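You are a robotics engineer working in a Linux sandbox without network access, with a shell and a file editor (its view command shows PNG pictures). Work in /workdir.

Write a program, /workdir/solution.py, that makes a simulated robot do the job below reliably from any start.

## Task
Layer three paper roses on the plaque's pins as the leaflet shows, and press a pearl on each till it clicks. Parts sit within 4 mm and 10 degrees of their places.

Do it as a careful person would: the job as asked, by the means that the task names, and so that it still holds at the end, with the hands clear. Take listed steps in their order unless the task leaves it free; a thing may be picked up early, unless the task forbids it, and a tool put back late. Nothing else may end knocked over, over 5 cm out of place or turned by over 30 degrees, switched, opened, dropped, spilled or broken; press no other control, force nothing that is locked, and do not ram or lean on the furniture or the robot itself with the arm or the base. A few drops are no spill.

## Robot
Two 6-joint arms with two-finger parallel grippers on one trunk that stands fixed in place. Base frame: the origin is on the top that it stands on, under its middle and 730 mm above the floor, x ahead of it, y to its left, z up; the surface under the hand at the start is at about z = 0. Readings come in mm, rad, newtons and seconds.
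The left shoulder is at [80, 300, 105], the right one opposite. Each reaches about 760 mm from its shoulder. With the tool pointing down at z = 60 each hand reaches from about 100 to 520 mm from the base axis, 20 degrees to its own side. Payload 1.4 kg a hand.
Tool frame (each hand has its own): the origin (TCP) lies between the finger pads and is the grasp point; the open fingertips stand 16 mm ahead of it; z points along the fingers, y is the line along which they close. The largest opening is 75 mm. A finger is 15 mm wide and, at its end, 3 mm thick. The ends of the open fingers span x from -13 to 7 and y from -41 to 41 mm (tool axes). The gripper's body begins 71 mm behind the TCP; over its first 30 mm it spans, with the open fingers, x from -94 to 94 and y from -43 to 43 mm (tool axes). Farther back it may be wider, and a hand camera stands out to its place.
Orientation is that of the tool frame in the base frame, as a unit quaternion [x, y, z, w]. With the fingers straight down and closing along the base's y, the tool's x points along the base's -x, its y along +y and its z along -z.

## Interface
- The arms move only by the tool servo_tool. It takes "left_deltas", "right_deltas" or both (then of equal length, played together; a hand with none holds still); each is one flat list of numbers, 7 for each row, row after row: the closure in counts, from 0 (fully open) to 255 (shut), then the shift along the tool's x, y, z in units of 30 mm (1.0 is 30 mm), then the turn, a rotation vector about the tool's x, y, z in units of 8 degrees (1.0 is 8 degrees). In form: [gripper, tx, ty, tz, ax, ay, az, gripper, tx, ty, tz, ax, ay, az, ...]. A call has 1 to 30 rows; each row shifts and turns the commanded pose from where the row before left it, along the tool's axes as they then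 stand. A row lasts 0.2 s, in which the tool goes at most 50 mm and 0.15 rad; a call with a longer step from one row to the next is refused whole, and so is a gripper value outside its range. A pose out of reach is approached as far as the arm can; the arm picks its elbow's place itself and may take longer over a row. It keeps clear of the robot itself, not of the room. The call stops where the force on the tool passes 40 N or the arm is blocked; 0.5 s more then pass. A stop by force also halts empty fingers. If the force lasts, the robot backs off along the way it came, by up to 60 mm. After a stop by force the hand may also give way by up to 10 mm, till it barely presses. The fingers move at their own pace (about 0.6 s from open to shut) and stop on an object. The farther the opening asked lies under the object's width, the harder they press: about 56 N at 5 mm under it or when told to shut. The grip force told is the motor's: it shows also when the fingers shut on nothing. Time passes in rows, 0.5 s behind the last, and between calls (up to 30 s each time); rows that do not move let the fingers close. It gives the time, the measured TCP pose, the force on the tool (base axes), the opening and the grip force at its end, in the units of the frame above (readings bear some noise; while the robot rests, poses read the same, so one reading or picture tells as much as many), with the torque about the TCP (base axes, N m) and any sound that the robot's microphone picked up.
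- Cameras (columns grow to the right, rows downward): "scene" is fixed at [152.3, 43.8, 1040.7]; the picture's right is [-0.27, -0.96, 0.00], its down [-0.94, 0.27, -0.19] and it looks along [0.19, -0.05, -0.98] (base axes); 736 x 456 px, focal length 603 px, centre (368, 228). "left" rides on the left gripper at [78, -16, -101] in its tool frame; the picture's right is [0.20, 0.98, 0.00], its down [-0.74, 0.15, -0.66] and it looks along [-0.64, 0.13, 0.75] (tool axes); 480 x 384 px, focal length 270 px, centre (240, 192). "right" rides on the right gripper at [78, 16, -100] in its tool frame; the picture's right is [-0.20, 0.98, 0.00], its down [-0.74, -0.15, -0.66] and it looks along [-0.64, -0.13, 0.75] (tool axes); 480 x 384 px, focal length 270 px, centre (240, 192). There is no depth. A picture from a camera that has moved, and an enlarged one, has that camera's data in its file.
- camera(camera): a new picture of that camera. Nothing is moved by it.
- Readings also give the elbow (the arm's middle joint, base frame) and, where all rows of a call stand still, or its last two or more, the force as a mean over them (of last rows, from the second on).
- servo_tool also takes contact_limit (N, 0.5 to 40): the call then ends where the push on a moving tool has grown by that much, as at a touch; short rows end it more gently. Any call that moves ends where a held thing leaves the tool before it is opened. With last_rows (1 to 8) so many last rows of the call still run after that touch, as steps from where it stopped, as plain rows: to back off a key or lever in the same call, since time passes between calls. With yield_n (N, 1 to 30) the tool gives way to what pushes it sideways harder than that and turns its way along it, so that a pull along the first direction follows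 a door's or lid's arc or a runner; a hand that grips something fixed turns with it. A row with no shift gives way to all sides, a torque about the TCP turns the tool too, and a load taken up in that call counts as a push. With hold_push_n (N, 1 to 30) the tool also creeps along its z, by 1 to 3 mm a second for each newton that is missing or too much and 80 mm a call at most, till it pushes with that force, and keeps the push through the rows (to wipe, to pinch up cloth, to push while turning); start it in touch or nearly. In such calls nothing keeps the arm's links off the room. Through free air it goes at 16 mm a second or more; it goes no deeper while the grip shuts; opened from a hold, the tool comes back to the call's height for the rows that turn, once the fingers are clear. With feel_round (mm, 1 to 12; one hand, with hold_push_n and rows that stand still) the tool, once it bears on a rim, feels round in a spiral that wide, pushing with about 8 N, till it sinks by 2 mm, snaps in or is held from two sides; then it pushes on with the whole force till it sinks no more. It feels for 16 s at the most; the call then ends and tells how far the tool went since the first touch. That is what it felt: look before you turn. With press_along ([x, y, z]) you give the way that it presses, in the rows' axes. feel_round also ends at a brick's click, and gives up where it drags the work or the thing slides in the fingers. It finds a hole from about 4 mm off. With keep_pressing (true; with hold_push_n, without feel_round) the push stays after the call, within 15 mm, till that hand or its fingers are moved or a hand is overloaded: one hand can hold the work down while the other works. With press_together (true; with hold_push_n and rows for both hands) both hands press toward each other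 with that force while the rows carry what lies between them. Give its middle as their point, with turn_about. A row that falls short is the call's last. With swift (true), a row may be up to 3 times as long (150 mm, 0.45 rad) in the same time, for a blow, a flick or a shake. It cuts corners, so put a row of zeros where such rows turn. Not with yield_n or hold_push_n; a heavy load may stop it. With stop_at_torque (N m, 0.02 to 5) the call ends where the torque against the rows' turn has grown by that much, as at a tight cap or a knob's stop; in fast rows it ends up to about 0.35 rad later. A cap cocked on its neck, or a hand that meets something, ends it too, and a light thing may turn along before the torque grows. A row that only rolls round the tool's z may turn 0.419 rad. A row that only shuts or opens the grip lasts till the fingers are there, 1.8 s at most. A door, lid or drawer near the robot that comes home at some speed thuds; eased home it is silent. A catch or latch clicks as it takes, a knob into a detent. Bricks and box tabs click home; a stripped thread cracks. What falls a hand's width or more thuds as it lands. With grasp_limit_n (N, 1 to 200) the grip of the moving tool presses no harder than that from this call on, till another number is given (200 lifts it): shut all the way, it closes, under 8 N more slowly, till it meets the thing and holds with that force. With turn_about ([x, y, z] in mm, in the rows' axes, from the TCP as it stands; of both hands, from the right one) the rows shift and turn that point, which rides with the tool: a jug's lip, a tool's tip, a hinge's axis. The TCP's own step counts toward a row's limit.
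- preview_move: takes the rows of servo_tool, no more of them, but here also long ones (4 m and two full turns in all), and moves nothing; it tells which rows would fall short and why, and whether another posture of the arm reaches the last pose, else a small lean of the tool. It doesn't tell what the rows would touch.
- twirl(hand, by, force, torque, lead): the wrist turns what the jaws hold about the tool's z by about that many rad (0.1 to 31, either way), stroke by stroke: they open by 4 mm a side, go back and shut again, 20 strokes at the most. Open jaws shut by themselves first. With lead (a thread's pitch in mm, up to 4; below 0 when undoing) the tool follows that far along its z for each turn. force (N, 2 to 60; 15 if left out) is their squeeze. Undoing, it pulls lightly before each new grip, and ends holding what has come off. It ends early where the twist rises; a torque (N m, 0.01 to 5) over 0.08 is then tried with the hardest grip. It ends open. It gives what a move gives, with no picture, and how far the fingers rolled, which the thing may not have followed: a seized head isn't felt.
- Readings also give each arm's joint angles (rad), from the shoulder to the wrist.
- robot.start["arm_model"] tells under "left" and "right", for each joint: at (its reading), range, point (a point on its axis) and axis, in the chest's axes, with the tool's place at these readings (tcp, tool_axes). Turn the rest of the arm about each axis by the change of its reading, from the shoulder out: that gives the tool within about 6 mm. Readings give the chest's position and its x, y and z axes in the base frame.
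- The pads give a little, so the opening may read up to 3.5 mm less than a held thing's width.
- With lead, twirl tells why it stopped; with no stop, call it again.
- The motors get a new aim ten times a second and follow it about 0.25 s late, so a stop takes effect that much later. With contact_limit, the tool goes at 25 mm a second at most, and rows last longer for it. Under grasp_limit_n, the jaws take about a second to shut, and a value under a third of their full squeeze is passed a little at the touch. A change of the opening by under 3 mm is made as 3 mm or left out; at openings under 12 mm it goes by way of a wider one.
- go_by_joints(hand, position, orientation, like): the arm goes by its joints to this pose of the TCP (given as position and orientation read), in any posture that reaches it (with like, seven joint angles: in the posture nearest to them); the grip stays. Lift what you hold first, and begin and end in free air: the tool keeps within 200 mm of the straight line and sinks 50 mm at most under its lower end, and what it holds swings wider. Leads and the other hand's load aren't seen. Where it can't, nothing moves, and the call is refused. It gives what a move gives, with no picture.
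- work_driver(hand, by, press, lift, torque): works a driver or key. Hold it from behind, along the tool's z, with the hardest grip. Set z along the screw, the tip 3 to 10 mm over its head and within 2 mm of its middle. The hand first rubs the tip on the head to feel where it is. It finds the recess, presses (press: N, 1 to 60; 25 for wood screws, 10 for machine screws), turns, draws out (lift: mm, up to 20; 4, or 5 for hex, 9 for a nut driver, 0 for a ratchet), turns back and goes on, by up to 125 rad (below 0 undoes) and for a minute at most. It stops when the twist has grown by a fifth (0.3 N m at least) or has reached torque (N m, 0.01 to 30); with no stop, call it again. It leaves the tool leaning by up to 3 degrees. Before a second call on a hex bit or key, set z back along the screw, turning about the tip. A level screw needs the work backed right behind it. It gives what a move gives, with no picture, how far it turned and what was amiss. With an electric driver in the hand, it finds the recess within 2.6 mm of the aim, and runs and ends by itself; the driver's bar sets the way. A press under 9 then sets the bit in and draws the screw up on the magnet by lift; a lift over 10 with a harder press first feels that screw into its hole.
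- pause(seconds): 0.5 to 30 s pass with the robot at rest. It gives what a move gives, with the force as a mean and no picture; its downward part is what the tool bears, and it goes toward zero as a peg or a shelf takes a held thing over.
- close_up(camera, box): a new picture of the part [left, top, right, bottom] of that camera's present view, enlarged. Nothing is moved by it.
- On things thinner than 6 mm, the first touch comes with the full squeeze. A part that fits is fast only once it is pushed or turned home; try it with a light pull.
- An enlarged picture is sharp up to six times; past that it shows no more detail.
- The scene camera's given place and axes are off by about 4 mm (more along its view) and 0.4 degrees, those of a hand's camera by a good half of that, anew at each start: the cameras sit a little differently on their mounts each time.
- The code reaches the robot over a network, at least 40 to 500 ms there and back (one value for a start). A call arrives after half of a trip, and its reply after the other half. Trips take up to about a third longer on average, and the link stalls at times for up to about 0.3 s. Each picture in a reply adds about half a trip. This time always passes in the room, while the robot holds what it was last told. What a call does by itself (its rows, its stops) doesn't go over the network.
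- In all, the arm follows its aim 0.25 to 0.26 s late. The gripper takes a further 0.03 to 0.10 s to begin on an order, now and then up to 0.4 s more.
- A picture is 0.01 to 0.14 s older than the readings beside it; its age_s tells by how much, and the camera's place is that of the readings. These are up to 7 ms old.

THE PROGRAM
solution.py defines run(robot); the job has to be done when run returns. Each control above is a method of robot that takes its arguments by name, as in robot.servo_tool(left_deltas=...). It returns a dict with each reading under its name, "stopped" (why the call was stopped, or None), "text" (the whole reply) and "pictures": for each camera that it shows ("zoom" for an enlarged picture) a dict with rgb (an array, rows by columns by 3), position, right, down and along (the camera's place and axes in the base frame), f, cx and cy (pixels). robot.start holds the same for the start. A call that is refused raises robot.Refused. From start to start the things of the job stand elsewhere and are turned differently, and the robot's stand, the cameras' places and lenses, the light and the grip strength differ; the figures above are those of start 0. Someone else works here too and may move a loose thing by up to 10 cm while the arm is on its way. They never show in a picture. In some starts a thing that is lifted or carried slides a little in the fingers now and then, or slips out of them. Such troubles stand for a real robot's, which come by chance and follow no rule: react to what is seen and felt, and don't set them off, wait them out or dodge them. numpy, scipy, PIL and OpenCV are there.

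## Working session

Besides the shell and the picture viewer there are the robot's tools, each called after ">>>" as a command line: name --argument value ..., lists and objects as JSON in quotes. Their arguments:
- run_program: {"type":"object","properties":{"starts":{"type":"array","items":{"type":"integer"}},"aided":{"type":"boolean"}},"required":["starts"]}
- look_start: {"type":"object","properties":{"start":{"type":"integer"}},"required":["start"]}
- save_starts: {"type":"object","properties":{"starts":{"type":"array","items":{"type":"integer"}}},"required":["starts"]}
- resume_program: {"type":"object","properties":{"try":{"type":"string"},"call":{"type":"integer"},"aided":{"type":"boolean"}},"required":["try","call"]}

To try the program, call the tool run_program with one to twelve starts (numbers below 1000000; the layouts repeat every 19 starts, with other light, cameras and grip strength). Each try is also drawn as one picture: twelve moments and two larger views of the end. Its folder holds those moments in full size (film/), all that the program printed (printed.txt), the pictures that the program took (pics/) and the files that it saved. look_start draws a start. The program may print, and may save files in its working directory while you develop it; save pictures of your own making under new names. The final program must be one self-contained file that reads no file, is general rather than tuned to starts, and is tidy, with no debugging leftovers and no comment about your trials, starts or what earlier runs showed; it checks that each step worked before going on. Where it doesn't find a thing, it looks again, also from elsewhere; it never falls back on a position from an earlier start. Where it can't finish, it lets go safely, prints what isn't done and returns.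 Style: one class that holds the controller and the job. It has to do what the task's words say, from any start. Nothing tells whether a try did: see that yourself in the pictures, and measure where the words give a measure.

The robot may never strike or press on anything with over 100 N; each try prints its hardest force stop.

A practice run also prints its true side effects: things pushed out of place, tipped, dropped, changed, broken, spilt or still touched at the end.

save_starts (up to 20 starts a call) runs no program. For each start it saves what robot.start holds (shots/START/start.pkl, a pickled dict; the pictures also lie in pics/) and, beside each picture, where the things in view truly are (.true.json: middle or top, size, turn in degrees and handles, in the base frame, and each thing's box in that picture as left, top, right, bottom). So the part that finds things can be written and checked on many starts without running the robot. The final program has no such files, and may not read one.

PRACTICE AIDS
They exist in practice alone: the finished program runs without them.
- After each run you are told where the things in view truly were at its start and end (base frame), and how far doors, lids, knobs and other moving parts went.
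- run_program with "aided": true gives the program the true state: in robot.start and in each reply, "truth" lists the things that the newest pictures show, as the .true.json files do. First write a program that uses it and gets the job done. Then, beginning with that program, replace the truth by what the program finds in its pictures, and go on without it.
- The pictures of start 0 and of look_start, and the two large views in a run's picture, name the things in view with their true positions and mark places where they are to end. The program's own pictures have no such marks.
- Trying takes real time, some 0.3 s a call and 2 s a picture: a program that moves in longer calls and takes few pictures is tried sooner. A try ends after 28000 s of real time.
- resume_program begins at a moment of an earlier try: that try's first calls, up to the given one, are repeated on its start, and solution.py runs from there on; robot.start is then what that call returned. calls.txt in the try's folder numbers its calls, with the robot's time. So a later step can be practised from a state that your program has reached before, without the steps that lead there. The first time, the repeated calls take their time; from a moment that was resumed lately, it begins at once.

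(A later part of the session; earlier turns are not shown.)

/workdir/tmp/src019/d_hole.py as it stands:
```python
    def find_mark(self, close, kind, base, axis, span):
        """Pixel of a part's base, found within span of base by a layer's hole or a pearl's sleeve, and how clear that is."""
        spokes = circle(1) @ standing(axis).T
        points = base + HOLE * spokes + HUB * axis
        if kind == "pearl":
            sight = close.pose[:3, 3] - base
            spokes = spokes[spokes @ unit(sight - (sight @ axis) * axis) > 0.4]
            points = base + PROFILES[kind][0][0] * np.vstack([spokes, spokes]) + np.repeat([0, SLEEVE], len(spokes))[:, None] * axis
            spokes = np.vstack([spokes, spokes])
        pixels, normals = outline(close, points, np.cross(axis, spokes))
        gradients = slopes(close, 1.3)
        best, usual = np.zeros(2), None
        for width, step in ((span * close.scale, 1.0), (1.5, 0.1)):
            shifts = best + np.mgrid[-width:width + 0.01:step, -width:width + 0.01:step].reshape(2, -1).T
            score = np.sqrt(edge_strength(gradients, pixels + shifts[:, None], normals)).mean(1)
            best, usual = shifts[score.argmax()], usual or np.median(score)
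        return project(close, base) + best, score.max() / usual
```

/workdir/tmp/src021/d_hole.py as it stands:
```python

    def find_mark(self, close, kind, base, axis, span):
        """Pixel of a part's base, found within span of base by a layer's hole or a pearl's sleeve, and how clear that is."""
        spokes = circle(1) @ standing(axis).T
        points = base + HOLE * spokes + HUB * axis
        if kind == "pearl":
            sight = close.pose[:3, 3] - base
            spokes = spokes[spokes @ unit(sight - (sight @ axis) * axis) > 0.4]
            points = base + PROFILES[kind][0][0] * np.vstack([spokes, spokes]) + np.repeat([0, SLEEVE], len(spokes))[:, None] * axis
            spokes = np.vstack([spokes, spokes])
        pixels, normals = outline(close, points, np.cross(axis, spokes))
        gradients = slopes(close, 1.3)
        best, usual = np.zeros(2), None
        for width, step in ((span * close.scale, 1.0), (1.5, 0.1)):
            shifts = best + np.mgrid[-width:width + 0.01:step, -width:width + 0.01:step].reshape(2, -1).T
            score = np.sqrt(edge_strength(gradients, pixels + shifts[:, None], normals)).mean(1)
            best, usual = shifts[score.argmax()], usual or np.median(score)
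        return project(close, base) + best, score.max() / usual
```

```bash
cd /workdir && cat src/c_see.py src/d_hole.py
```

```text
    # ---------------------------------------------------------------- the cameras' true places

    @staticmethod
    def view_of(picture):
        pose = frame(square_up(np.transpose([picture["right"], picture["down"], picture["along"]])), picture["position"])
        return Record(rgb=np.asarray(picture["rgb"]), focal=picture["f"], pose=pose,
                      centre=np.array([picture["cx"], picture["cy"]]) - 0.5)

    def hand_view(self, hand, picture):
        """A picture from the hand, with the camera's pose; the joint readings are brought up to its time."""
        view = self.view_of(picture)
        pose, jacobian = self.chain(hand, hand.joints)
        hand.joints = hand.joints + np.linalg.solve(jacobian, difference(view.pose @ inverse(hand.told_mount), pose))
        view.pose, view.side = self.camera(hand)[0], hand.side
        return view

    def look(self, hand):
        view = self.hand_view(hand, self.robot.camera(camera=hand.side)["pictures"][hand.side])
        self.locate(hand, view)
        return view

    def enlarge(self, hand, view, point, radius):
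        """An enlarged picture round a point of the view that the hand still has."""
        size = np.array(view.rgb.shape[1::-1], float)
        half = size / size[1] * max(radius * view.focal / np.linalg.norm(point - view.pose[:3, 3]), size[1] / 12)
        middle = np.clip(project(view, point), half, size - half)
        box = np.r_[middle - half, middle + half].round().tolist()
        close = self.hand_view(hand, self.robot.close_up(camera=hand.side, box=box)["pictures"]["zoom"])
        close.scale = close.focal / np.linalg.norm(point - view.pose[:3, 3])
        close.free = self.free_of_gripper(hand, close)
        left, top, right, bottom = map(int, box)
        gain = np.median(close.rgb, (0, 1)) / np.median(view.rgb[top:bottom, left:right], (0, 1))
        close.mat_colour = view.mat_colour * gain
        return close

    @staticmethod
    def finger_outline(opening):
        points, tangents = [], []
        for sign in (-1, 1):
            for first, last, count in FINGER_OUTLINE:
                ends = (np.array([first, last]) + [0, opening / 2, 0]) * [1, sign, 1]
                points.append(np.linspace(ends[0], ends[1], count))
                tangents.append(np.tile(ends[1] - ends[0], (count, 1)))
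        return np.vstack(points), np.vstack(tangents)

    def fit_mount(self, hand, views):
        """Find where the camera sits on the gripper from the outline of the open fingers."""
        view, told = views[0], hand.mount
        gradients = [slopes(each, 1.2) for each in views]
        points, tangents = self.finger_outline(FULL_OPENING)

        def strength(pixels, normals):
            return np.mean([np.minimum(edge_strength(each, pixels, normals), 0.12) for each in gradients], 0)

        shifts = np.mgrid[-7:7.1:0.5, -7:7.1:0.5, -12:12.1:1.0].reshape(3, -1).T @ told[:3, :3].T
        score = strength(project(view, points - shifts[:, None], told), outline(view, points, tangents, told)[1])
        change = np.r_[shifts[np.minimum(score, 0.05).mean(1).argmax()], 0, 0, 0]
        for span in (2.5, 1.5, 1.2, 1.2):
            pixels, normals = outline(view, points, tangents, nudged(told, change))
            offsets = np.linspace(-span, span, 31)
            found = strength(pixels[:, None] + offsets[:, None] * normals[:, None], normals[:, None])
            miss = (found ** 6) @ offsets / ((found ** 6).sum(1) + 1e-15)
            weight = np.minimum(found.max(1) / 0.05, 1) / (1 + (2 * miss / span) ** 2) / 0.4 ** 2
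            effect = np.transpose([((project(view, points, nudged(told, change + 1e-4 * each)) - pixels) * normals).sum(1)
                                   for each in np.eye(6)]) / 1e-4
            prior = np.diag([1 / 4.0 ** 2] * 3 + [1 / 0.003 ** 2] * 3)
            change += np.linalg.solve((effect.T * weight) @ effect + prior, (effect.T * weight) @ miss - prior @ change)
        hand.mount = nudged(told, change)

    @staticmethod
    def free_of_gripper(hand, view):
        """1 where the view shows the room, 0 on its own gripper and at its border."""
        finger = np.array([(7, 0, 16), (7, 3, 16), (-6, 0, 16), (-6, 3, 16), (7, 8, -12), (-30, 0, -12), (7, 0, -12)])
        root = np.array([(7, 8, -12), (-30, 0, -12), (7, 0, -12), (8, 28, -55), (-75, 0, -62), (10, -1, -70), (8, 30, -70)])
        shapes = [(shape + [0, hand.opening / 2, 0]) * [1, sign, 1] for shape in (finger, root) for sign in (-1, 1)]
        shapes.append(np.array([(x, y, z) for x in (-60, 8) for y in (-60, 60) for z in (-68, -90)]))
        free = np.zeros(view.rgb.shape[:2], np.float32)
        free[1:-1, 1:-1] = 1
        for shape in shapes:
            cv2.fillConvexPoly(free, cv2.convexHull(project(view, shape, hand.mount).round().astype(np.int32)), 0)
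        return cv2.erode(free, np.ones((5, 5), np.uint8))

    @staticmethod
    def grid_pieces(view):
        """Straight pieces of the mat's light lines: their ends, the axis that they cross, and their lengths."""
        rgb = view.rgb.astype(np.float32)
        level = np.log(rgb.mean(2) + 8)
        du, dv, duu, duv, dvv = (ndimage.gaussian_filter(level, 1.1, order=order)
                                 for order in ((0, 1), (1, 0), (0, 2), (1, 1), (2, 0)))
        bend = (duu + dvv) / 2 - np.hypot((duu - dvv) / 2, duv)
        angle = np.arctan2(-2 * duv, dvv - duu) / 2
        normal = np.dstack([np.cos(angle), np.sin(angle)])
        offset = -(du * normal[..., 0] + dv * normal[..., 1]) / np.minimum(bend, -1e-6)
        red, green, blue = np.moveaxis(cv2.GaussianBlur(rgb, (0, 0), 2.0), 2, 0)
        ridge = (bend < -0.006) & (abs(duu + dvv - bend) < -0.45 * bend) & (abs(offset) * abs(normal).max(2) < 0.6)
        ridge &= (red > 0.98 * green) & (red < 1.5 * green) & (blue > 0.8 * green) & (blue < 1.12 * red)
        ridge[:3] = ridge[-3:] = ridge[:, :3] = ridge[:, -3:] = False
        rows, columns = np.nonzero(ridge)
        pixels = np.c_[columns, rows] + normal[ridge] * offset[ridge][:, None]
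        run = abs(on_level(view, pixels + normal[ridge][:, ::-1] * [1, -1], MAT_TOP) - on_level(view, pixels, MAT_TOP))
        pieces = []
        for axis in (0, 1):
            chosen = (run[:, axis] < 0.58 * run[:, 1 - axis]) & (rays(view, pixels)[:, 2] < -0.2)
            mask = np.zeros(ridge.shape, np.uint8)
            mask[rows[chosen], columns[chosen]] = 1
            count, labels = cv2.connectedComponents(mask)
            label, own = labels[rows[chosen], columns[chosen]], pixels[chosen]
            size = np.maximum(np.bincount(label, minlength=count), 1)
            middle = np.transpose([np.bincount(label, each, count) / size for each in own.T])
            u, v = (own - middle[label]).T
            uu, uv, vv = (np.bincount(label, each, count) / size for each in (u * u, u * v, v * v))
            long = (uu + vv) / 2 + np.hypot((uu - vv) / 2, uv)
            slant = np.arctan2(2 * uv, uu - vv) / 2
            half = np.c_[np.cos(slant), np.sin(slant)] * np.sqrt(long)[:, None]
            straight = (size >= 7) & (uu + vv - long < 0.35 ** 2)
            pieces.append(np.c_[middle - half, middle + half, np.full(count, axis), np.minimum(size, 40)][straight])
        pieces = np.vstack(pieces)
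        return pieces[:, :4].reshape(-1, 2, 2), pieces[:, 4].astype(int), pieces[:, 5]

    @staticmethod
    def rough_grid_pose(view, ends, axis, size):
        """Camera pose from the grid alone, but for whole cells sideways."""
        pose = view.pose.copy()
        along = np.eye(3)[1 - axis]
        for tolerance in (0.1, 0.07, 0.05, 0.03, 0.02, 0.015, 0.01, 0.01):
            sight = rays(view, ends, pose)
            plane = unit(np.cross(sight[:, 0], sight[:, 1]))
            miss, effect = (plane * along).sum(1), np.cross(plane, along)
            weight = size ** 2 / (1 + (miss / tolerance) ** 2) ** 2
            pose[:3, :3] = turn(-np.linalg.solve((effect.T * weight) @ effect + np.eye(3),
                                                 (effect.T * weight) @ miss)) @ pose[:3, :3]
        sight = rays(view, ends.mean(1), pose)
        spread = sight[:, :2] / np.maximum(-sight[:, 2:], 0.05)
        weight = size * (abs(miss) < 0.04) / (1 + (spread ** 2).sum(1))
        heights = pose[2, 3] - MAT_TOP + np.arange(-25, 25, 0.5)
        waves = np.exp(2j * np.pi * heights[:, None] * spread[np.arange(len(axis)), axis] / GRID)
        phases = np.transpose([waves @ (weight * (axis == each)) for each in (0, 1)])
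        best = abs(phases).sum(1).argmax()
        place = -np.angle(phases[best]) * GRID / (2 * np.pi)
        pose[:3, 3] = *(place + np.round((pose[:2, 3] - place) / GRID) * GRID), heights[best] + MAT_TOP
        return pose

    @staticmethod
    def fit_grid(view, ends, axis, size, pose, prior):
        """Refine a camera pose on the grid: the pose, its information matrix and the pieces that fit."""
        pixels, axis, size = ends.reshape(-1, 2), np.repeat(axis, 2), np.repeat(size, 2)
        index, expected = np.arange(len(axis)), view.pose
        for tolerance in (6, 4, 3, 2, 1.5, 1, 0.7, 0.5, 0.4, 0.4):
            sight = rays(view, pixels, pose)
            fall = np.minimum(sight[:, 2], -0.05)
            depth = (MAT_TOP - pose[2, 3]) / fall
            slide = np.eye(3)[axis] - np.outer(sight[index, axis] / fall, UP)
            scale = view.focal / depth / np.linalg.norm(slide, axis=1)
            miss = ((pose[axis, 3] + sight[index, axis] * depth + GRID / 2) % GRID - GRID / 2) * scale
            effect = np.c_[slide, np.cross(sight * depth[:, None], slide)] * scale[:, None]
            weight = size / 20 / (1 + (miss / tolerance) ** 2) ** 2 / max(0.3, tolerance / 2) ** 2
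            certainty = (effect.T * weight) @ effect
            pose = nudged(pose, -np.linalg.solve(certainty + prior,
                                                 (effect.T * weight) @ miss + prior @ difference(pose, expected)))
        return pose, certainty, (abs(miss) < 0.7).reshape(-1, 2).all(1)

    def locate(self, hand, view):
        """Give a hand's view its true pose, and learn the arm's errors from it."""
        view.pose, effect = self.camera(hand)
        view.side, view.opening, view.on_grid = hand.side, hand.opening, np.zeros((0, 2))
        view.free = self.free_of_gripper(hand, view)
        ends, axis, size = self.grid_pieces(view)
        useful = sample(view.free, ends.mean(1)) > 0.99
        if hand.knows_mat:
            useful &= box_distance(on_level(view, ends.mean(1), MAT_TOP)[:, :2] - self.mat, MAT_HALF) < 0
        ends, axis, size = ends[useful], axis[useful], size[useful]
        doubt = effect @ hand.doubt @ effect.T
        for roughly in (False, True)[int(np.trace(doubt[:3, :3]) > 3.0 ** 2):] if len(axis) >= 10 else ():
            start = self.rough_grid_pose(view, ends, axis, size) if roughly else view.pose
            prior = np.linalg.inv(doubt) / (100 if roughly else 1)
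            pose, _, fits = self.fit_grid(view, ends, axis, size, start, prior)
            places = on_level(view, ends.mean(1), MAT_TOP)[:, :2]
            near = np.linalg.norm(places - places[:, None], axis=2) < 1.5 * GRID
            gridded = (near @ (size * fits) > 0.6 * (near @ size)) & (near @ (fits & (axis == 0))) & (near @ (fits & (axis == 1)))
            if (gridded & fits).sum() >= (30 if roughly else 10) and size[gridded].sum() > 0.25 * size.sum():
                pose, certainty, fits = self.fit_grid(view, ends[gridded], axis[gridded], size[gridded], pose, prior)
                if roughly:
                    pose[:2, 3] -= self.whole_cells(difference(pose, view.pose), doubt)
                self.learn(hand, pose, certainty)
                view.pose = self.camera(hand)[0]
                lines = on_level(view, ends[gridded][fits].mean(1), MAT_TOP)
                view.on_grid = lines[:, :2]
                hand.mat_colour = np.median(sample(view.rgb, project(view, lines + [5, 5, 0])), 0)
                break
        view.mat_colour = hand.mat_colour

    @staticmethod
    def whole_cells(miss, doubt):
        """By how many whole cells a grid pose is off, judged by how the arm's errors hang together."""
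        likely = doubt[:2, 2:] @ np.linalg.solve(doubt[2:, 2:], miss[2:])
        return np.round((miss[:2] - likely) / GRID) * GRID

    # ---------------------------------------------------------------- the plaque

    def plaque_frame(self, place=None):
        x, y, angle = self.plaque if place is None else place
        return frame(turn([0, 0, angle]), (x, y, 0))

    def pin(self, index):
        return carry(self.plaque_frame(), [*PINS[index], PIN_TOP])

    def plaque_outline(self, view):
        """Points, in the plaque's frame, where the view sees its top edge right against the mat, and outward normals."""
        eye = carry(inverse(self.plaque_frame()), view.pose[:3, 3])
        points, normals = [np.zeros((0, 3))], [np.zeros((0, 3))]
        for axis in (0, 1):
            for sign in (-1, 1):
                if sign * eye[axis] < PLAQUE_HALF[axis] + 4:
                    run = np.arange(4 - PLAQUE_HALF[1 - axis], PLAQUE_HALF[1 - axis] - 3, 3.0)
                    edge = np.full((len(run), 3), PLAQUE_EDGE)
                    edge[:, axis], edge[:, 1 - axis] = sign * PLAQUE_HALF[axis], run
                    points.append(edge)
                    normals.append(np.tile(sign * np.eye(3)[axis], (len(run), 1)))
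        return np.vstack(points), np.vstack(normals)

    def find_plaque(self, views):
        """Rough place of the plaque: the white rectangle in the views, seen from above."""
        cell, corner = 2.0, np.array([60.0, -400.0])
        places = np.dstack([*np.moveaxis(np.moveaxis(np.mgrid[:260, :400], 0, 2) * cell + corner, 2, 0),
                            np.full((260, 400), PLAQUE_TOP)])
        vote = np.zeros(places.shape[:2], np.float32)
        for view in views:
            pixels = project(view, places)
            white = (sample(view.rgb, pixels) / view.mat_colour).min(2) > 1.4
            vote += (2 * white - 1) * (sample(view.free, pixels) > 0.99)
        best = (0.0, None)
        for angle in np.radians(np.arange(-45, 46, 1.5)):
            local = abs(np.moveaxis(np.mgrid[-75:76, -75:76], 0, 2) * cell @ turn([0, 0, angle])[:2, :2]) - PLAQUE_HALF
            shape = np.where(local.max(2) < 0, 1.0, np.where(local.max(2) < 14, -2.0, 0.0)).astype(np.float32)
            score = cv2.filter2D(np.sign(vote), -1, shape, borderType=cv2.BORDER_CONSTANT)
            if score.max() > best[0]:
                best = score.max(), np.r_[np.array(np.unravel_index(score.argmax(), score.shape)) * cell + corner, angle]
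        return best[1] if best[0] * cell ** 2 > 0.3 * 4 * PLAQUE_HALF.prod() else None

    def track_plaque(self, view):
        """Refine the plaque's place, together with the camera's, on its edges; False if they aren't there."""
        hand = self.hands[view.side]
        effect = self.camera(hand)[1]
        prior = np.zeros((9, 9))
        prior[:6, :6] = np.linalg.inv(effect @ hand.doubt @ effect.T)
        prior[6:, 6:] = np.diag([1 / 3.0 ** 2, 1 / 3.0 ** 2, 1 / 0.03 ** 2])
        points, outward = self.plaque_outline(view)
        level = ndimage.gaussian_filter(view.rgb.min(2).astype(np.float32), 0.7)
        change = np.zeros(9)

        def pixels_of(change, shift=0.0):
            places = carry(self.plaque_frame(self.plaque + change[6:]), points + shift * outward)
            return project(view, places, nudged(view.pose, change))

        free = sample(view.free, pixels_of(change)) > 0.99
        for span in (9.0, 5.0, 2.5, 2.0):
            pixels = pixels_of(change)
            normals = outline(view, carry(self.plaque_frame(), points), np.cross(UP, outward) @ self.plaque_frame()[:3, :3].T)[1]
            normals *= np.sign(((pixels_of(change, 0.5) - pixels) * normals).sum(1))[:, None]
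            offsets = np.arange(-span, span + 0.01, 0.25)
            line = pixels[:, None] + offsets[:, None] * normals[:, None]
            inner, outer = sample(level, line - 0.7 * normals[:, None]), sample(level, line + 0.7 * normals[:, None])
            drop = np.maximum(inner - outer, 0)
            best = drop.argmax(1)
            sharp = drop * (abs(offsets - offsets[best][:, None]) <= 1.0)
            miss = sharp ** 3 @ offsets / ((sharp ** 3).sum(1) + 1e-9)
            edge = pixels + miss[:, None] * normals
            found = free & (sample(level, edge - 2 * normals) > 1.45 * sample(level, edge + 2 * normals) + 4)
            found &= (best > 0) & (best < len(offsets) - 1)
            effect = np.transpose([((pixels_of(change + 1e-4 * each) - pixels) * normals).sum(1) for each in np.eye(9)]) / 1e-4
            step = np.zeros(9)
            for tolerance in (span, span / 2, span / 4):
                weight = found / (1 + ((miss - effect @ step) / tolerance) ** 2) ** 2 / 0.6 ** 2
                step = np.linalg.solve((effect.T * weight) @ effect + prior, (effect.T * weight) @ miss - prior @ change)
            change += step
        fits = found & (abs(miss - effect @ step) < 0.8)
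        fewest = min((fits & (outward[:, axis] != 0)).sum() for axis in (0, 1))
        view.plaque_fit = int(fewest), int(fits.sum()), int(free.sum())  # DEV
        unmoved = np.linalg.norm(change[6:] * [1, 1, 100]) < 1.0
        if (fewest < 6 and not unmoved) or fits.sum() < max(15, 0.35 * free.sum()):
            return False
        self.plaque = self.plaque + change[6:]
        self.learn(hand, nudged(view.pose, change), np.diag([1e4] * 3 + [1e8] * 3))
        view.pose = self.camera(hand)[0]
        return True

    def find_mark(self, close, kind, base, axis):
        """Pixel of a part's base, found near base by the rims of a layer's hole or a pearl's sleeve, and how clear they are."""
        spokes = circle(1) @ standing(axis).T
        sight = close.pose[:3, 3] - base
        slant = sight / (sight @ axis) - axis
        if kind == "pearl":
            radius, height, upper = PROFILES[kind][0][0], SLEEVE, spokes @ unit(slant) > 0.4
            lower = upper
        else:
            radius, height, upper = HOLE, HUB, np.ones(len(spokes), bool)
            lower = np.linalg.norm(HOLE * spokes + HUB * slant, axis=1) < HOLE - 0.3
        points = base + np.vstack([radius * spokes[lower], radius * spokes[upper] + height * axis])
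        pixels, normals = outline(close, points, np.cross(axis, np.vstack([spokes[lower], spokes[upper]])))
        gradients = slopes(close, 1.3)
        best, usual = np.zeros(2), None
        for width, step in ((3.5 * close.scale, 1.0), (1.5, 0.1)):
            shifts = best + np.mgrid[-width:width + 0.01:step, -width:width + 0.01:step].reshape(2, -1).T
            score = np.sqrt(edge_strength(gradients, pixels + shifts[:, None], normals)).mean(1)
            best, usual = shifts[score.argmax()], usual or np.median(score)
        return project(close, base) + best, score.max() / usual
```

```bash
cd /workdir && cat src/d_parts.py src/e_plan.py
```

```text
    # ---------------------------------------------------------------- finding the parts

    def ground(self, places):
        """Height of the table, the mat or the plaque under these places."""
        on_plaque = (abs((places[..., :2] - self.plaque[:2]) @ self.plaque_frame()[:2, :2]) < PLAQUE_HALF).all(-1)
        return np.where(on_plaque, PLAQUE_TOP, MAT_TOP * (abs(places[..., :2] - self.mat) < MAT_HALF).all(-1))

    def in_workspace(self, place):
        behind_leaflet = place[0] > self.mat[0] + LEAFLET_FOOT and abs(place[1] - self.mat[1]) < LEAFLET_HALF + 100
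        return box_distance(place[:2] - self.mat, MAT_HALF) < 160 and not behind_leaflet

    @staticmethod
    def paint(view, points):
        """Mask of what the hull of these points covers in a view."""
        mask = np.zeros(view.rgb.shape[:2], np.uint8)
        if carry(inverse(view.pose), points)[:, 2].min() > 20:
            cv2.fillConvexPoly(mask, cv2.convexHull((project(view, points) * 16).astype(np.int32)), 1, shift=4)
        return mask > 0

    def colours(self, view):
        """Masks of the parts' colours, judged against the mat's; yellow must be stronger against the wooden table."""
        level = np.log((cv2.GaussianBlur(view.rgb.astype(np.float32), (0, 0), 0.8) + 4) / (view.mat_colour + 4))
        red, blue, light = level[..., 0] - level[..., 1], level[..., 2] - level[..., 1], level.mean(2)
        behind = on_level(view, np.dstack(np.indices(red.shape)[::-1]), MAT_TOP)[..., :2]
        over_mat = (abs(behind - self.mat) < MAT_HALF - 9).all(2)
        pink = (red > 0.18) & (blue > 0.17)
        pink &= ~ndimage.binary_propagation(opened((red > 0.4) & (red - blue > 0.5), 2), mask=red > 0.18)
        return dict(green=(red < -0.33) & (blue < -0.22), teal=(red < -0.48) & (blue >= -0.22), pink=pink,
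                    yellow=(blue < np.where(over_mat, -0.26, np.minimum(-0.47 + 0.25 * light, -0.38))) & (red > -0.25),
                    white=(blue - red + 0.25 * light > 0.17) & (abs(red + 0.12) < 0.16) & (light > -0.1))

    def read_colours(self, view, scale):
        """Give a view a map for each colour: 1 where it shows it, -1 where it doesn't, 0 where it can't tell."""
        free, masks = view.free > 0, self.colours(view)
        for index, height in enumerate(self.heights):
            foot = self.pin(index) * [1, 1, 0] + PLAQUE_TOP * UP
            free &= ~self.paint(view, np.vstack([foot + circle(4, 8), foot + circle(4, 8) + 33 * UP]))
            if height:
                free &= ~self.paint(view, np.vstack([foot + circle(31) + 7 * UP, foot + circle(15) + (8 + 7 * height) * UP]))
        band = carry(self.plaque_frame(), [(x, y, z) for x in (-66, -42) for y in (-118, 118) for z in (MAT_TOP, PLAQUE_TOP)])
        masks["teal"] &= ~self.paint(view, band)
        for colour in ("green",) + ROSES:
            filled = np.zeros(free.shape, np.uint8)
            patches = opened(masks[colour] & free, 0.7 * scale).astype(np.uint8)
            for contour in cv2.findContours(patches, cv2.RETR_EXTERNAL, cv2.CHAIN_APPROX_SIMPLE)[0]:
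                cv2.fillPoly(filled, [cv2.convexHull(contour) if colour == "green" else contour], 1)
            masks[colour] = filled > 0
        masks["white"] = opened(masks["white"], 1.5 * scale)
        view.maps = {colour: ((2 * mask - 1) * free).astype(np.float32) for colour, mask in masks.items()}
        view.maps["yellow"] *= masks["yellow"] | (view.rgb[..., 0] < 248) | (view.rgb[..., 1] < 225)
        view.maps["pink"] *= masks["pink"] | (view.rgb[..., 0] < 248)
        view.maps["white"] *= ~opened(masks["white"], 10 * scale)
        light = np.log(view.rgb.astype(np.float32) + 8).max(2)
        dip = cv2.morphologyEx(cv2.GaussianBlur(light, (0, 0), 0.4 * scale), cv2.MORPH_BLACKHAT, np.ones((int(8 * scale),) * 2))
        view.slopes = slopes(view, 0.25 * scale)
        view.maps["hole"] = cv2.GaussianBlur(np.minimum(dip / 0.4, 1) * free, (0, 0), 1.2 * scale)

    def resting(self, kind, centres, axes):
        """Middles, skins and normals of parts with these axes, let down onto the ground at these places."""
        points, normals = (each @ standing(axes).transpose(0, 2, 1) for each in self.skins[kind])
        points = points + centres[:, None] * [1, 1, 0]
        lift = (self.ground(points) - points[..., 2]).max(1)
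        lift = np.where(axes[:, 2] < -0.9, np.maximum(lift, self.ground(centres) + MIDDLE), lift)
        return np.c_[centres[:, :2], lift], points + lift[:, None, None] * UP, normals

    def agreement(self, part, view, centres, points, normals):
        """Areas of these skins: where a view bears them out, where it doesn't, and all that faces it."""
        facing = np.maximum(np.einsum("hpi,hi->hp", normals, unit(view.pose[:3, 3] - centres)), 0)
        pixels = project(view, points)
        seen = sample(view.maps[part.colour], pixels)
        if part.kind == "pearl":
            sleeve = self.skins["pearl"][0][:, 2] < SLEEVE - MIDDLE
            seen = np.where(sleeve, sample(view.maps["yellow"], pixels), seen)
        return (facing * np.maximum(seen, 0)).sum(1), (facing * np.maximum(-seen, 0)).sum(1), facing.sum(1)

    @staticmethod
    def pearl_edges(view, centres, axes):
        """The share of these pearls' outlines along which a view shows an edge."""
        across = circle(1, 36) @ standing(unit(centres.mean(0) - view.pose[:3, 3])).T
        along = axes @ across.T
        spokes = across - along[..., None] * axes[:, None]
        profile = np.array(PROFILES["pearl"]) - (0, MIDDLE)
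        corner = profile[(np.dstack([np.linalg.norm(spokes, axis=2), along]) @ profile.T).argmax(2)]
        pixels = project(view, centres[:, None] + unit(spokes + 1e-9) * corner[..., :1] + axes[:, None] * corner[..., 1:])
        sides = (np.roll(pixels, -1, 1) - pixels)[:, :, None] + 1e-9
        pixels = pixels[:, :, None] + sides * np.array([[1 / 6], [3 / 6], [5 / 6]])
        strength = edge_strength(view.slopes, pixels, unit(sides)[..., ::-1] * (1, -1)) * sample(view.free, pixels)
        length = np.linalg.norm(sides, axis=3)
        return ((strength / (strength + 0.012)) * length).sum((1, 2)) / (3 * length.sum((1, 2)))

    @staticmethod
    def hub_edges(kind, view, centres, axes):
        """The share of these layers' flat undersides round which a view shows an edge."""
        spokes = circle(1) @ standing(axes).transpose(0, 2, 1)
        rims = (centres - MIDDLE * axes)[:, None] + PROFILES[kind][0][0] * spokes
        strength = edge_strength(view.slopes, *outline(view, rims, np.cross(axes[:, None], spokes)))
        return (strength / (strength + 0.012)).mean(1)

    def fit_scores(self, part, centres, axes):
        """Middles of a part let down at these places with these axes, and how well each fits its sightings."""
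        centres, points, normals = self.resting(part.kind, centres, axes)
        total, width = 0.0, WIDTHS[part.kind]
        for view in part.sightings:
            borne, belied, _ = self.agreement(part, view, centres, points, normals)
            if part.kind == "pearl":
                total = total + borne - 0.4 * belied + 150 * self.pearl_edges(view, centres, axes)
            else:
                facing = (unit(view.pose[:3, 3] - centres) * axes).sum(1)
                hole = sample(view.maps["hole"], project(view, centres + axes * (HUB * (facing[:, None] > 0) - MIDDLE)))
                hub = self.hub_edges(part.kind, view, centres, axes) - 0.7
                total = total + borne - belied + 2 * width * hole * (abs(facing) > 0.5) + 12 * width * hub * (facing < -0.3)
        return centres, total

    def polish(self, part, centre, axis, keeps_tilt):
        """Score, middle and axis of the best fit near a guess."""
        for spread in (2.5, 1.6, 1.0, 0.6, 0.35, 0.2):
            steps = np.vstack([np.zeros(6), self.random.normal(size=(40, 6))]) * spread
            axes = unit(axis + 0.08 * steps[:, 3:])
            if keeps_tilt:
                axes = np.c_[unit(axes[:, :2] + 1e-9) * np.hypot(*axis[:2]), np.full(len(axes), axis[2])]
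            centres, scores = self.fit_scores(part, centre + steps[:, :3], axes)
            centre, axis = centres[scores.argmax()], axes[scores.argmax()]
        return scores.max(), centre, axis

    def fit_part(self, part):
        """Set the part where, and as, it fits its sightings best: at rest, unless leaning on something fits clearly better."""
        eye, width = part.sightings[-1].pose[:3, 3], WIDTHS[part.kind]

        def best_of(axes, count, keeps_tilt):
            centres = np.tile(part.centre, (len(axes), 1))
            for _ in range(2):
                heights = self.resting(part.kind, centres, axes)[0][:, 2:]
                centres = eye + (part.centre - eye) * (heights - eye[2]) / (part.centre[2] - eye[2])
            order = np.argsort(-self.fit_scores(part, centres, axes)[1])
            starts = [order[0]]
            for each in order[:40]:
                if (axes[starts] @ axes[each]).max() < 0.85 and len(starts) < count:
                    starts.append(each)
            return max((self.polish(part, centres[each], axes[each], keeps_tilt) for each in starts), key=lambda fit: fit[0])

        fits = []
        for tilt in np.radians(RESTS[part.kind]):
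            axes = np.unique((circle(np.sin(tilt), 24) + np.cos(tilt) * UP).round(9), axis=0)
            score, centre, axis = best_of(axes, 3, True)
            fits.append((score - width * len(part.sightings) * (tilt > 0 and part.kind != "pearl"), centre, axis))
        _, part.centre, _ = max(fits, key=lambda fit: fit[0])
        score, centre, axis = best_of(np.vstack([part.axis, unit(self.random.normal(size=(200, 3)))]), 6, False)
        on_mat = (self.ground(centre + circle(width / 2, 16)) == MAT_TOP).all()
        fits.append((score - max(0.6 * width, 14) * len(part.sightings) * (4 if on_mat else 1), centre, axis))
        part.fits = fits  # DEV
        part.score, part.centre, part.axis = max(fits, key=lambda fit: fit[0])

    def judge(self, part, view):
        """The shares of a part that a view can judge and that it bears out, and the part's mask there."""
        lying = self.resting(part.kind, part.centre[None], part.axis[None])
        borne, belied, whole = (each[0] for each in self.agreement(part, view, *lying))
        return (borne + belied) / whole, borne / (borne + belied + 1e-6), self.paint(view, lying[1][0])

    def blobs(self, view, colour):
        """Patches of a colour that no known part explains: their middles near the ground, breadths, lengths and masks."""
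        unexplained = view.maps[colour] > 0
        for part in self.parts:
            mask = self.judge(part, view)[2]
            is_alike = colour == part.colour or (colour, part.kind) == ("yellow", "pearl")
            if mask.any():
                unexplained &= ~widened(mask, 4 + 0.12 * np.sqrt(mask.sum()) if is_alike else 2)
        _, labels, stats, middles = cv2.connectedComponentsWithStats(unexplained.astype(np.uint8))
        for label in np.flatnonzero(stats[1:, 4] >= 12) + 1:
            centre = on_level(view, middles[label], MAT_TOP + MIDDLE)
            centre = on_level(view, middles[label], self.ground(centre) + MIDDLE)
            sight = centre - view.pose[:3, 3]
            if -sight[2] > 0.5 * np.linalg.norm(sight) and self.in_workspace(centre):
                spots = unit(rays(view, np.argwhere(labels == label)[:, ::-1])) * np.linalg.norm(sight)
                breadth, length = 4 * np.sqrt(np.linalg.eigvalsh(np.cov(spots.T))[1:])
                yield centre, breadth, length, labels == label

    def stands_out(self, view, patch):
        """Whether a white patch is neither glare nor a corner of the plaque."""
        corners = [(*(PLAQUE_HALF * (x, y)), z) for x in (-1, 1) for y in (-1, 1) for z in (MAT_TOP, PLAQUE_TOP)]
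        on_plaque = self.paint(view, carry(self.plaque_frame(), corners))[patch].mean() > 0.5
        return not on_plaque and np.median(view.rgb[patch]) > 1.55 * np.median(view.rgb[widened(patch, 6) & ~widened(patch, 3)])

    def forget(self, part):
        self.parts = [each for each in self.parts if each is not part]
        self.last_seen[part.kind, part.colour] = part.centre

    def observe(self, hand, view, but=None):
        """Bring the list of loose parts up to date with the view that the hand has."""
        self.read_colours(view, 1.3)
        for part in self.parts:
            judged, borne, _ = self.judge(part, view)
            in_plain_view = judged > 0.7 and unit(view.pose[:3, 3] - part.centre)[2] > 0.65
            if part is not but and in_plain_view and borne < (0.12 if part.kind == "pearl" else 0.3):
                self.forget(part)
        for colour, possible in KINDS_OF_COLOUR.items():
            for centre, breadth, length, patch in self.blobs(view, colour):
                kinds = [kind for kind in possible if 0.55 < length / WIDTHS[kind] < 1.5 and breadth > 0.25 * WIDTHS[kind]]
                whole = (view.free[widened(patch, 2)] > 0).mean() > 0.97
                if kinds and whole and (colour != "white" or self.stands_out(view, patch)):
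                    self.name_blob(self.enlarge(hand, view, centre, 0.6 * length + 18), kinds, colour, centre)

    def read_close(self, close, but=None):
        """Read the colours of an enlarged view, leaving out the other known parts that it shows."""
        self.read_colours(close, close.scale)
        for part in self.parts:
            _, borne, mask = self.judge(part, close)
            if part is not but and borne > 0.85:
                close.maps[part.colour] *= ~mask

    def name_blob(self, close, kinds, colour, centre):
        """List the part that an enlarged patch of colour is, if any, in place of an older sighting of it."""
        self.read_close(close)
        found = []
        for kind in kinds:
            part = Record(kind=kind, colour="white" if kind == "pearl" else colour, centre=centre, axis=UP, sightings=[close])
            self.fit_part(part)
            if self.is_borne_out(part, close):
                found.append(part)
        if found:
            part = max(found, key=lambda part: part.score)
            self.parts = [part] + [each for each in self.parts if (each.kind, each.colour) != (part.kind, part.colour)
                                   or np.linalg.norm(each.centre - part.centre) > 0.6 * WIDTHS[part.kind]]

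    def is_borne_out(self, part, close):
        """Whether an enlarged view shows this part, with little of its colour round it."""
        judged, borne, mask = self.judge(part, close)
        rim = widened(mask, 3.5 * close.scale) & ~widened(mask, 1.5 * close.scale)
        spill = (close.maps["yellow" if part.kind == "pearl" else part.colour][rim] > 0).sum() / max(rim.sum(), 1)
        if part.kind == "pearl":
            fits = borne > 0.15 and self.pearl_edges(close, part.centre[None], part.axis[None])[0] > 0.7
        else:
            fits = borne > 0.77
        part.quality = judged, borne, spill, part.kind == "pearl" and self.pearl_edges(close, part.centre[None], part.axis[None])[0]  # DEV
        return fits and judged > 0.4 and spill < 0.25 and self.in_workspace(part.centre)

    # ---------------------------------------------------------------- planning

    @staticmethod
    def foot(hand):
        return hand.points[0, :2] + hand.errors[18:20]

    def bearing(self, hand, places):
        outward = places[..., :2] - self.foot(hand)
        return np.arctan2(outward[..., 1], outward[..., 0])

    def distance(self, hand, places):
        return np.linalg.norm(places[..., :2] - self.foot(hand), axis=-1)

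    def other(self, hand):
        return self.hands[SIDES[1 - SIDES.index(hand.side)]]

    def nearest_hand(self, place):
        return min(self.hands.values(), key=lambda hand: self.distance(hand, place))

    @staticmethod
    def gripper_points(opening):
        """Points round the fingers, the gripper's body and the camera, in the tool frame."""
        finger = [(x, opening / 2 + y, z) for z, back, thick in ((16, -4, 3), (4, -16, 5), (-8, -27, 7), (-30, -47, 15))
                  for x in (7, (7 + back) / 2, back) for y in (0, thick)]
        body = [(x, y, -66) for x in np.linspace(-97, 97, 7) for y in (0, 23, 46)]
        rear = [(x, y, -104) for x in (-97, 108) for y in (0, 23, 46)]
        half = np.array(finger + body + rear)
        return np.vstack([half, half * [1, -1, 1]])

    def lowest(self, pose):
        """Height of the gripper's lowest point at a tool pose."""
        return carry(pose, self.gripper_points(0))[:, 2].min()

    def gaps(self, points, but):
        """How far points are from the things on the mat and round it, but for one part."""
        flat, height = points[..., :2], points[..., 2]
        on_plaque = (flat - self.plaque[:2]) @ self.plaque_frame()[:2, :2]
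        blocks = [(box_distance(on_plaque, PLAQUE_HALF), PLAQUE_TOP - 4)]
        for index, count in enumerate(self.heights):
            apart = np.linalg.norm(on_plaque - PINS[index], axis=-1)
            blocks += [(apart - 7, PIN_TOP + 10 * (count == len(STEPS)))] + [(apart - 29, PLAQUE_TOP + 9 + 5.5 * count)] * (count > 0)
        for part in self.parts:
            if part is not but:
                radius = WIDTHS[part.kind] / 2 + 3 * (part.kind == "pearl")
                blocks.append((np.linalg.norm(flat - part.centre[:2], axis=-1) - radius,
                               part.centre[2] + 8 + 0.7 * radius * np.hypot(*part.axis[:2])))
        leaflet = np.maximum(self.mat[0] + LEAFLET_FOOT + LEAFLET_SLOPE * height - flat[..., 0],
                             abs(flat[..., 1] - self.mat[1]) - LEAFLET_HALF)
        return np.min([leaflet] + [np.maximum(outside, height - top) for outside, top in blocks], 0)

    def crowding(self, poses, part):
        """A cost for each tool pose that grows as the open gripper comes near other things."""
        points = self.gripper_points(WIDTHS[part.kind] + SPARE_OPENING) @ poses[:, :3, :3].transpose(0, 2, 1) + poses[:, None, :3, 3]
        over_mat = np.maximum(box_distance(points[..., :2] - self.mat, MAT_HALF), points[..., 2] + 4 - MAT_TOP)
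        gaps = np.min([self.gaps(points, part), over_mat, points[..., 2] + 4], 0)
        beside_mat = np.minimum(self.mat[1] - MAT_HALF[1] - 20 - points[..., 1], CLUTTER_HEIGHT) - points[..., 2]
        return np.maximum(5.5 - gaps.min(1), 0) ** 2 + np.clip(beside_mat.max(1), 0, 30) / 3

    def grasp(self, part, heading, lean, depth=1.0):
        """Tool pose that holds a part at its widest, with the fingertips as deep as its support allows."""
        rotation, widest = attitude(heading, lean), part.centre + 4 * part.axis
        reserve = 7.0 if part.kind != "pearl" else 3.5 if part.axis[2] > 0.8 else 5.5
        pose = pose_with(rotation, widest, (0.5 + 5 * np.sin(lean), 0, TIP - reserve * depth))
        support = (part.centre + self.skins[part.kind][0] @ standing(part.axis).T)[:, 2].min()
        lowest = carry(pose, [(7, 0, TIP), (-4, 0, TIP)])[:, 2].min()
        return pose @ frame(None, (0, 0, -max(support + 1.5 - lowest, 0) / np.cos(lean)))

    def over_pin(self, hand, index, lean, base, gap):
        """Tool pose that holds a part's base, a point of the tool, this far over a pin's tip."""
        return pose_with(attitude(self.bearing(hand, self.pin(index)), lean), self.pin(index) + gap * UP, base)

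    def misses_at(self, part):
        """The plans that have failed on a part where it lies."""
        return [plan for plan in self.misses if np.linalg.norm(plan.part.centre - part.centre) < 15]

    def plan(self, part, index, variety):
        """The best grasp of a part, to take it to a pin or else to set it down upright and within better reach."""
        ways = [(heading, lean, depth) for heading in np.radians(np.arange(0, 360, 10)) for lean in LEANS for depth in (1.0, 0.55)]
        poses = np.array([self.grasp(part, *way) for way in ways])
        ready = part.axis[2] == 1 and self.is_on_level(part)
        ends = FLIP_LEANS if part.axis[2] < -0.3 and part.kind != "pearl" else LEANS
        options, misses = [], self.misses_at(part)
        for (heading, lean, depth), pose, cost in zip(ways, poses, self.crowding(poses, part)):
            tilt = np.arctan2(part.axis[:2] @ (np.cos(heading), np.sin(heading)), part.axis[2])
            skew = np.arcsin(abs(pose[:3, 1] @ part.axis))
            cost += 3 * (depth < 1) + 2 * abs(lean) + variety * self.random.random() ** 0.3
            for hand in self.hands.values():
                twist = wrapped(heading - self.bearing(hand, part.centre))
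                effort = cost + 0.7 * twist ** 2 + self.distance(hand, part.centre) / 400
                effort += sum(10 * np.exp((np.trace(pose[:3, :3].T @ miss.pose[:3, :3]) - 3) / 0.15)
                              for miss in misses if miss.hand is hand)
                if ready and 0 <= lean <= np.radians(HOLE_IN_VIEW[part.kind]):
                    options.append((effort + 3 * lean, hand, pose, lean, None))
                for end in ends[np.argsort(abs(ends - lean - tilt))[:3]]:
                    left = np.hypot(lean + tilt - end, skew)
                    if part.kind != "pearl" or left < np.radians(29):
                        options.append((effort + 9 + 2 * abs(end) + (left / 0.17) ** 2 + (skew / 0.14) ** 2, hand, pose, lean, end))
                if part.kind == "pearl" and part.axis[2] < 0.8:
                    options.append((effort + 27 + (min(skew, np.pi / 2 - skew) / 0.25) ** 2, hand, pose, lean, lean))
        best, least, strains = None, np.inf, {}
        for cost, hand, pose, lean, end in sorted(options, key=lambda option: option[0]):
            if cost >= least:
                break
            plan = Record(part=part, hand=hand, pose=pose, lean=lean, end=end, index=index)
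            picking, putting = (hand.side, pose.tobytes()), (hand.side, end, lean)
            if picking not in strains:
                strains[picking] = 0.2 * self.strain(hand, pose)
            if putting not in strains and strains[picking] < np.inf:
                if end is None:
                    strains[putting] = self.strain(hand, self.over_pin(hand, index, lean, (0, 0, TIP + 6), 4))
                else:
                    strains[putting] = np.inf if self.plan_put(plan, end) is None else 0.0
            cost += strains[picking] + strains.get(putting, 0)
            if cost < least:
                best, least = plan, cost
        if best is None:
            raise RuntimeError("no hand can take it where it lies")
        return best

    def strain(self, hand, pose):
        """A cost of a tool pose: endless out of reach or too near an arm's foot, and high where a straight elbow is unsteady."""
        camera, tips = carry(pose, [CAMERA, (0, 0, TIP)])
        room = np.hypot(self.distance(hand, camera), max(camera[2] - SHOULDER_HEIGHT, 0))
        twist = wrapped(np.arctan2(-pose[0, 1], pose[1, 1]) - self.bearing(hand, tips))
        if room < (130 if camera[2] < 80 else 112) or self.distance(hand, tips) < 100 + 65 * min(twist ** 2, 1):
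            return np.inf
        joints = self.reach(hand, pose, 0.065)
        if joints is None or self.distance(self.other(hand), carry(pose, self.gripper_points(0))).min() < 70:
            return np.inf
        return (max(1.05 - joints[2], 0) / 0.05) ** 2

    def is_on_level(self, part):
        heights = self.ground(part.centre + circle(4, 8))
        return np.ptp(heights) == 0 and abs(part.centre[2] - MIDDLE - heights[0]) < 0.3

    def plan_put(self, plan, lean):
        """Tool pose that sets the grasped part down at a free spot of the mat, handy for its pin."""
        hand, part = plan.hand, plan.part
        held = inverse(plan.pose) @ frame(standing(part.axis), part.centre)
        level = attitude(0, lean) @ held[:3, :3]
        height = MAT_TOP - (self.skins[part.kind][0] @ level[2]).min()
        spots = np.mgrid[-125:126:25, -340:341:25].reshape(2, -1).T + self.mat
        spots = np.c_[spots, np.full(len(spots), height)]
        room = np.minimum(self.gaps(spots * [1, 1, 0] + MAT_TOP * UP, part) - WIDTHS[part.kind] / 2, 45)
        usable = (room > 10) & (self.distance(hand, spots) > 170) & (self.distance(hand, spots) < 480)
        spots, room = spots[usable], room[usable]
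        server = self.nearest_hand(self.pin(plan.index))
        cost = ((45 - room) / 12) ** 2 + np.maximum(self.distance(server, spots) - 370, 0) / 15 + abs(self.distance(hand, spots) - 290) / 100
        cost += np.linalg.norm(spots - self.pin(plan.index), axis=1) / 150
        twists = np.radians([0, 40, -40, 80, -80])
        poses = np.array([pose_with(attitude(self.bearing(hand, spot) + twist, lean), spot, held[:3, 3])
                          for twist in twists for spot in spots]).reshape(-1, 4, 4)
        if not len(poses):
            return None
        poses[:, 2, 3] += max(MAT_TOP + 1.5 - self.lowest(poses[0]), 0)
        cost = np.tile(cost, len(twists)) + np.repeat(twists ** 2, len(spots)) + self.crowding(poses, part)
        if part.kind == "pearl" and level[2, 2] < 0.8:
            dome_outward = ((poses[:, :2, :3] @ held[:3, 2]) * unit(poses[:, :2, 3] - self.foot(server))).sum(1)
            cost += 8 * np.maximum(dome_outward + 0.2, 0)
        for each in np.argsort(cost):
            if cost[each] < 40 and self.strain(hand, poses[each]) < 16:
                return poses[each]
        return None
```

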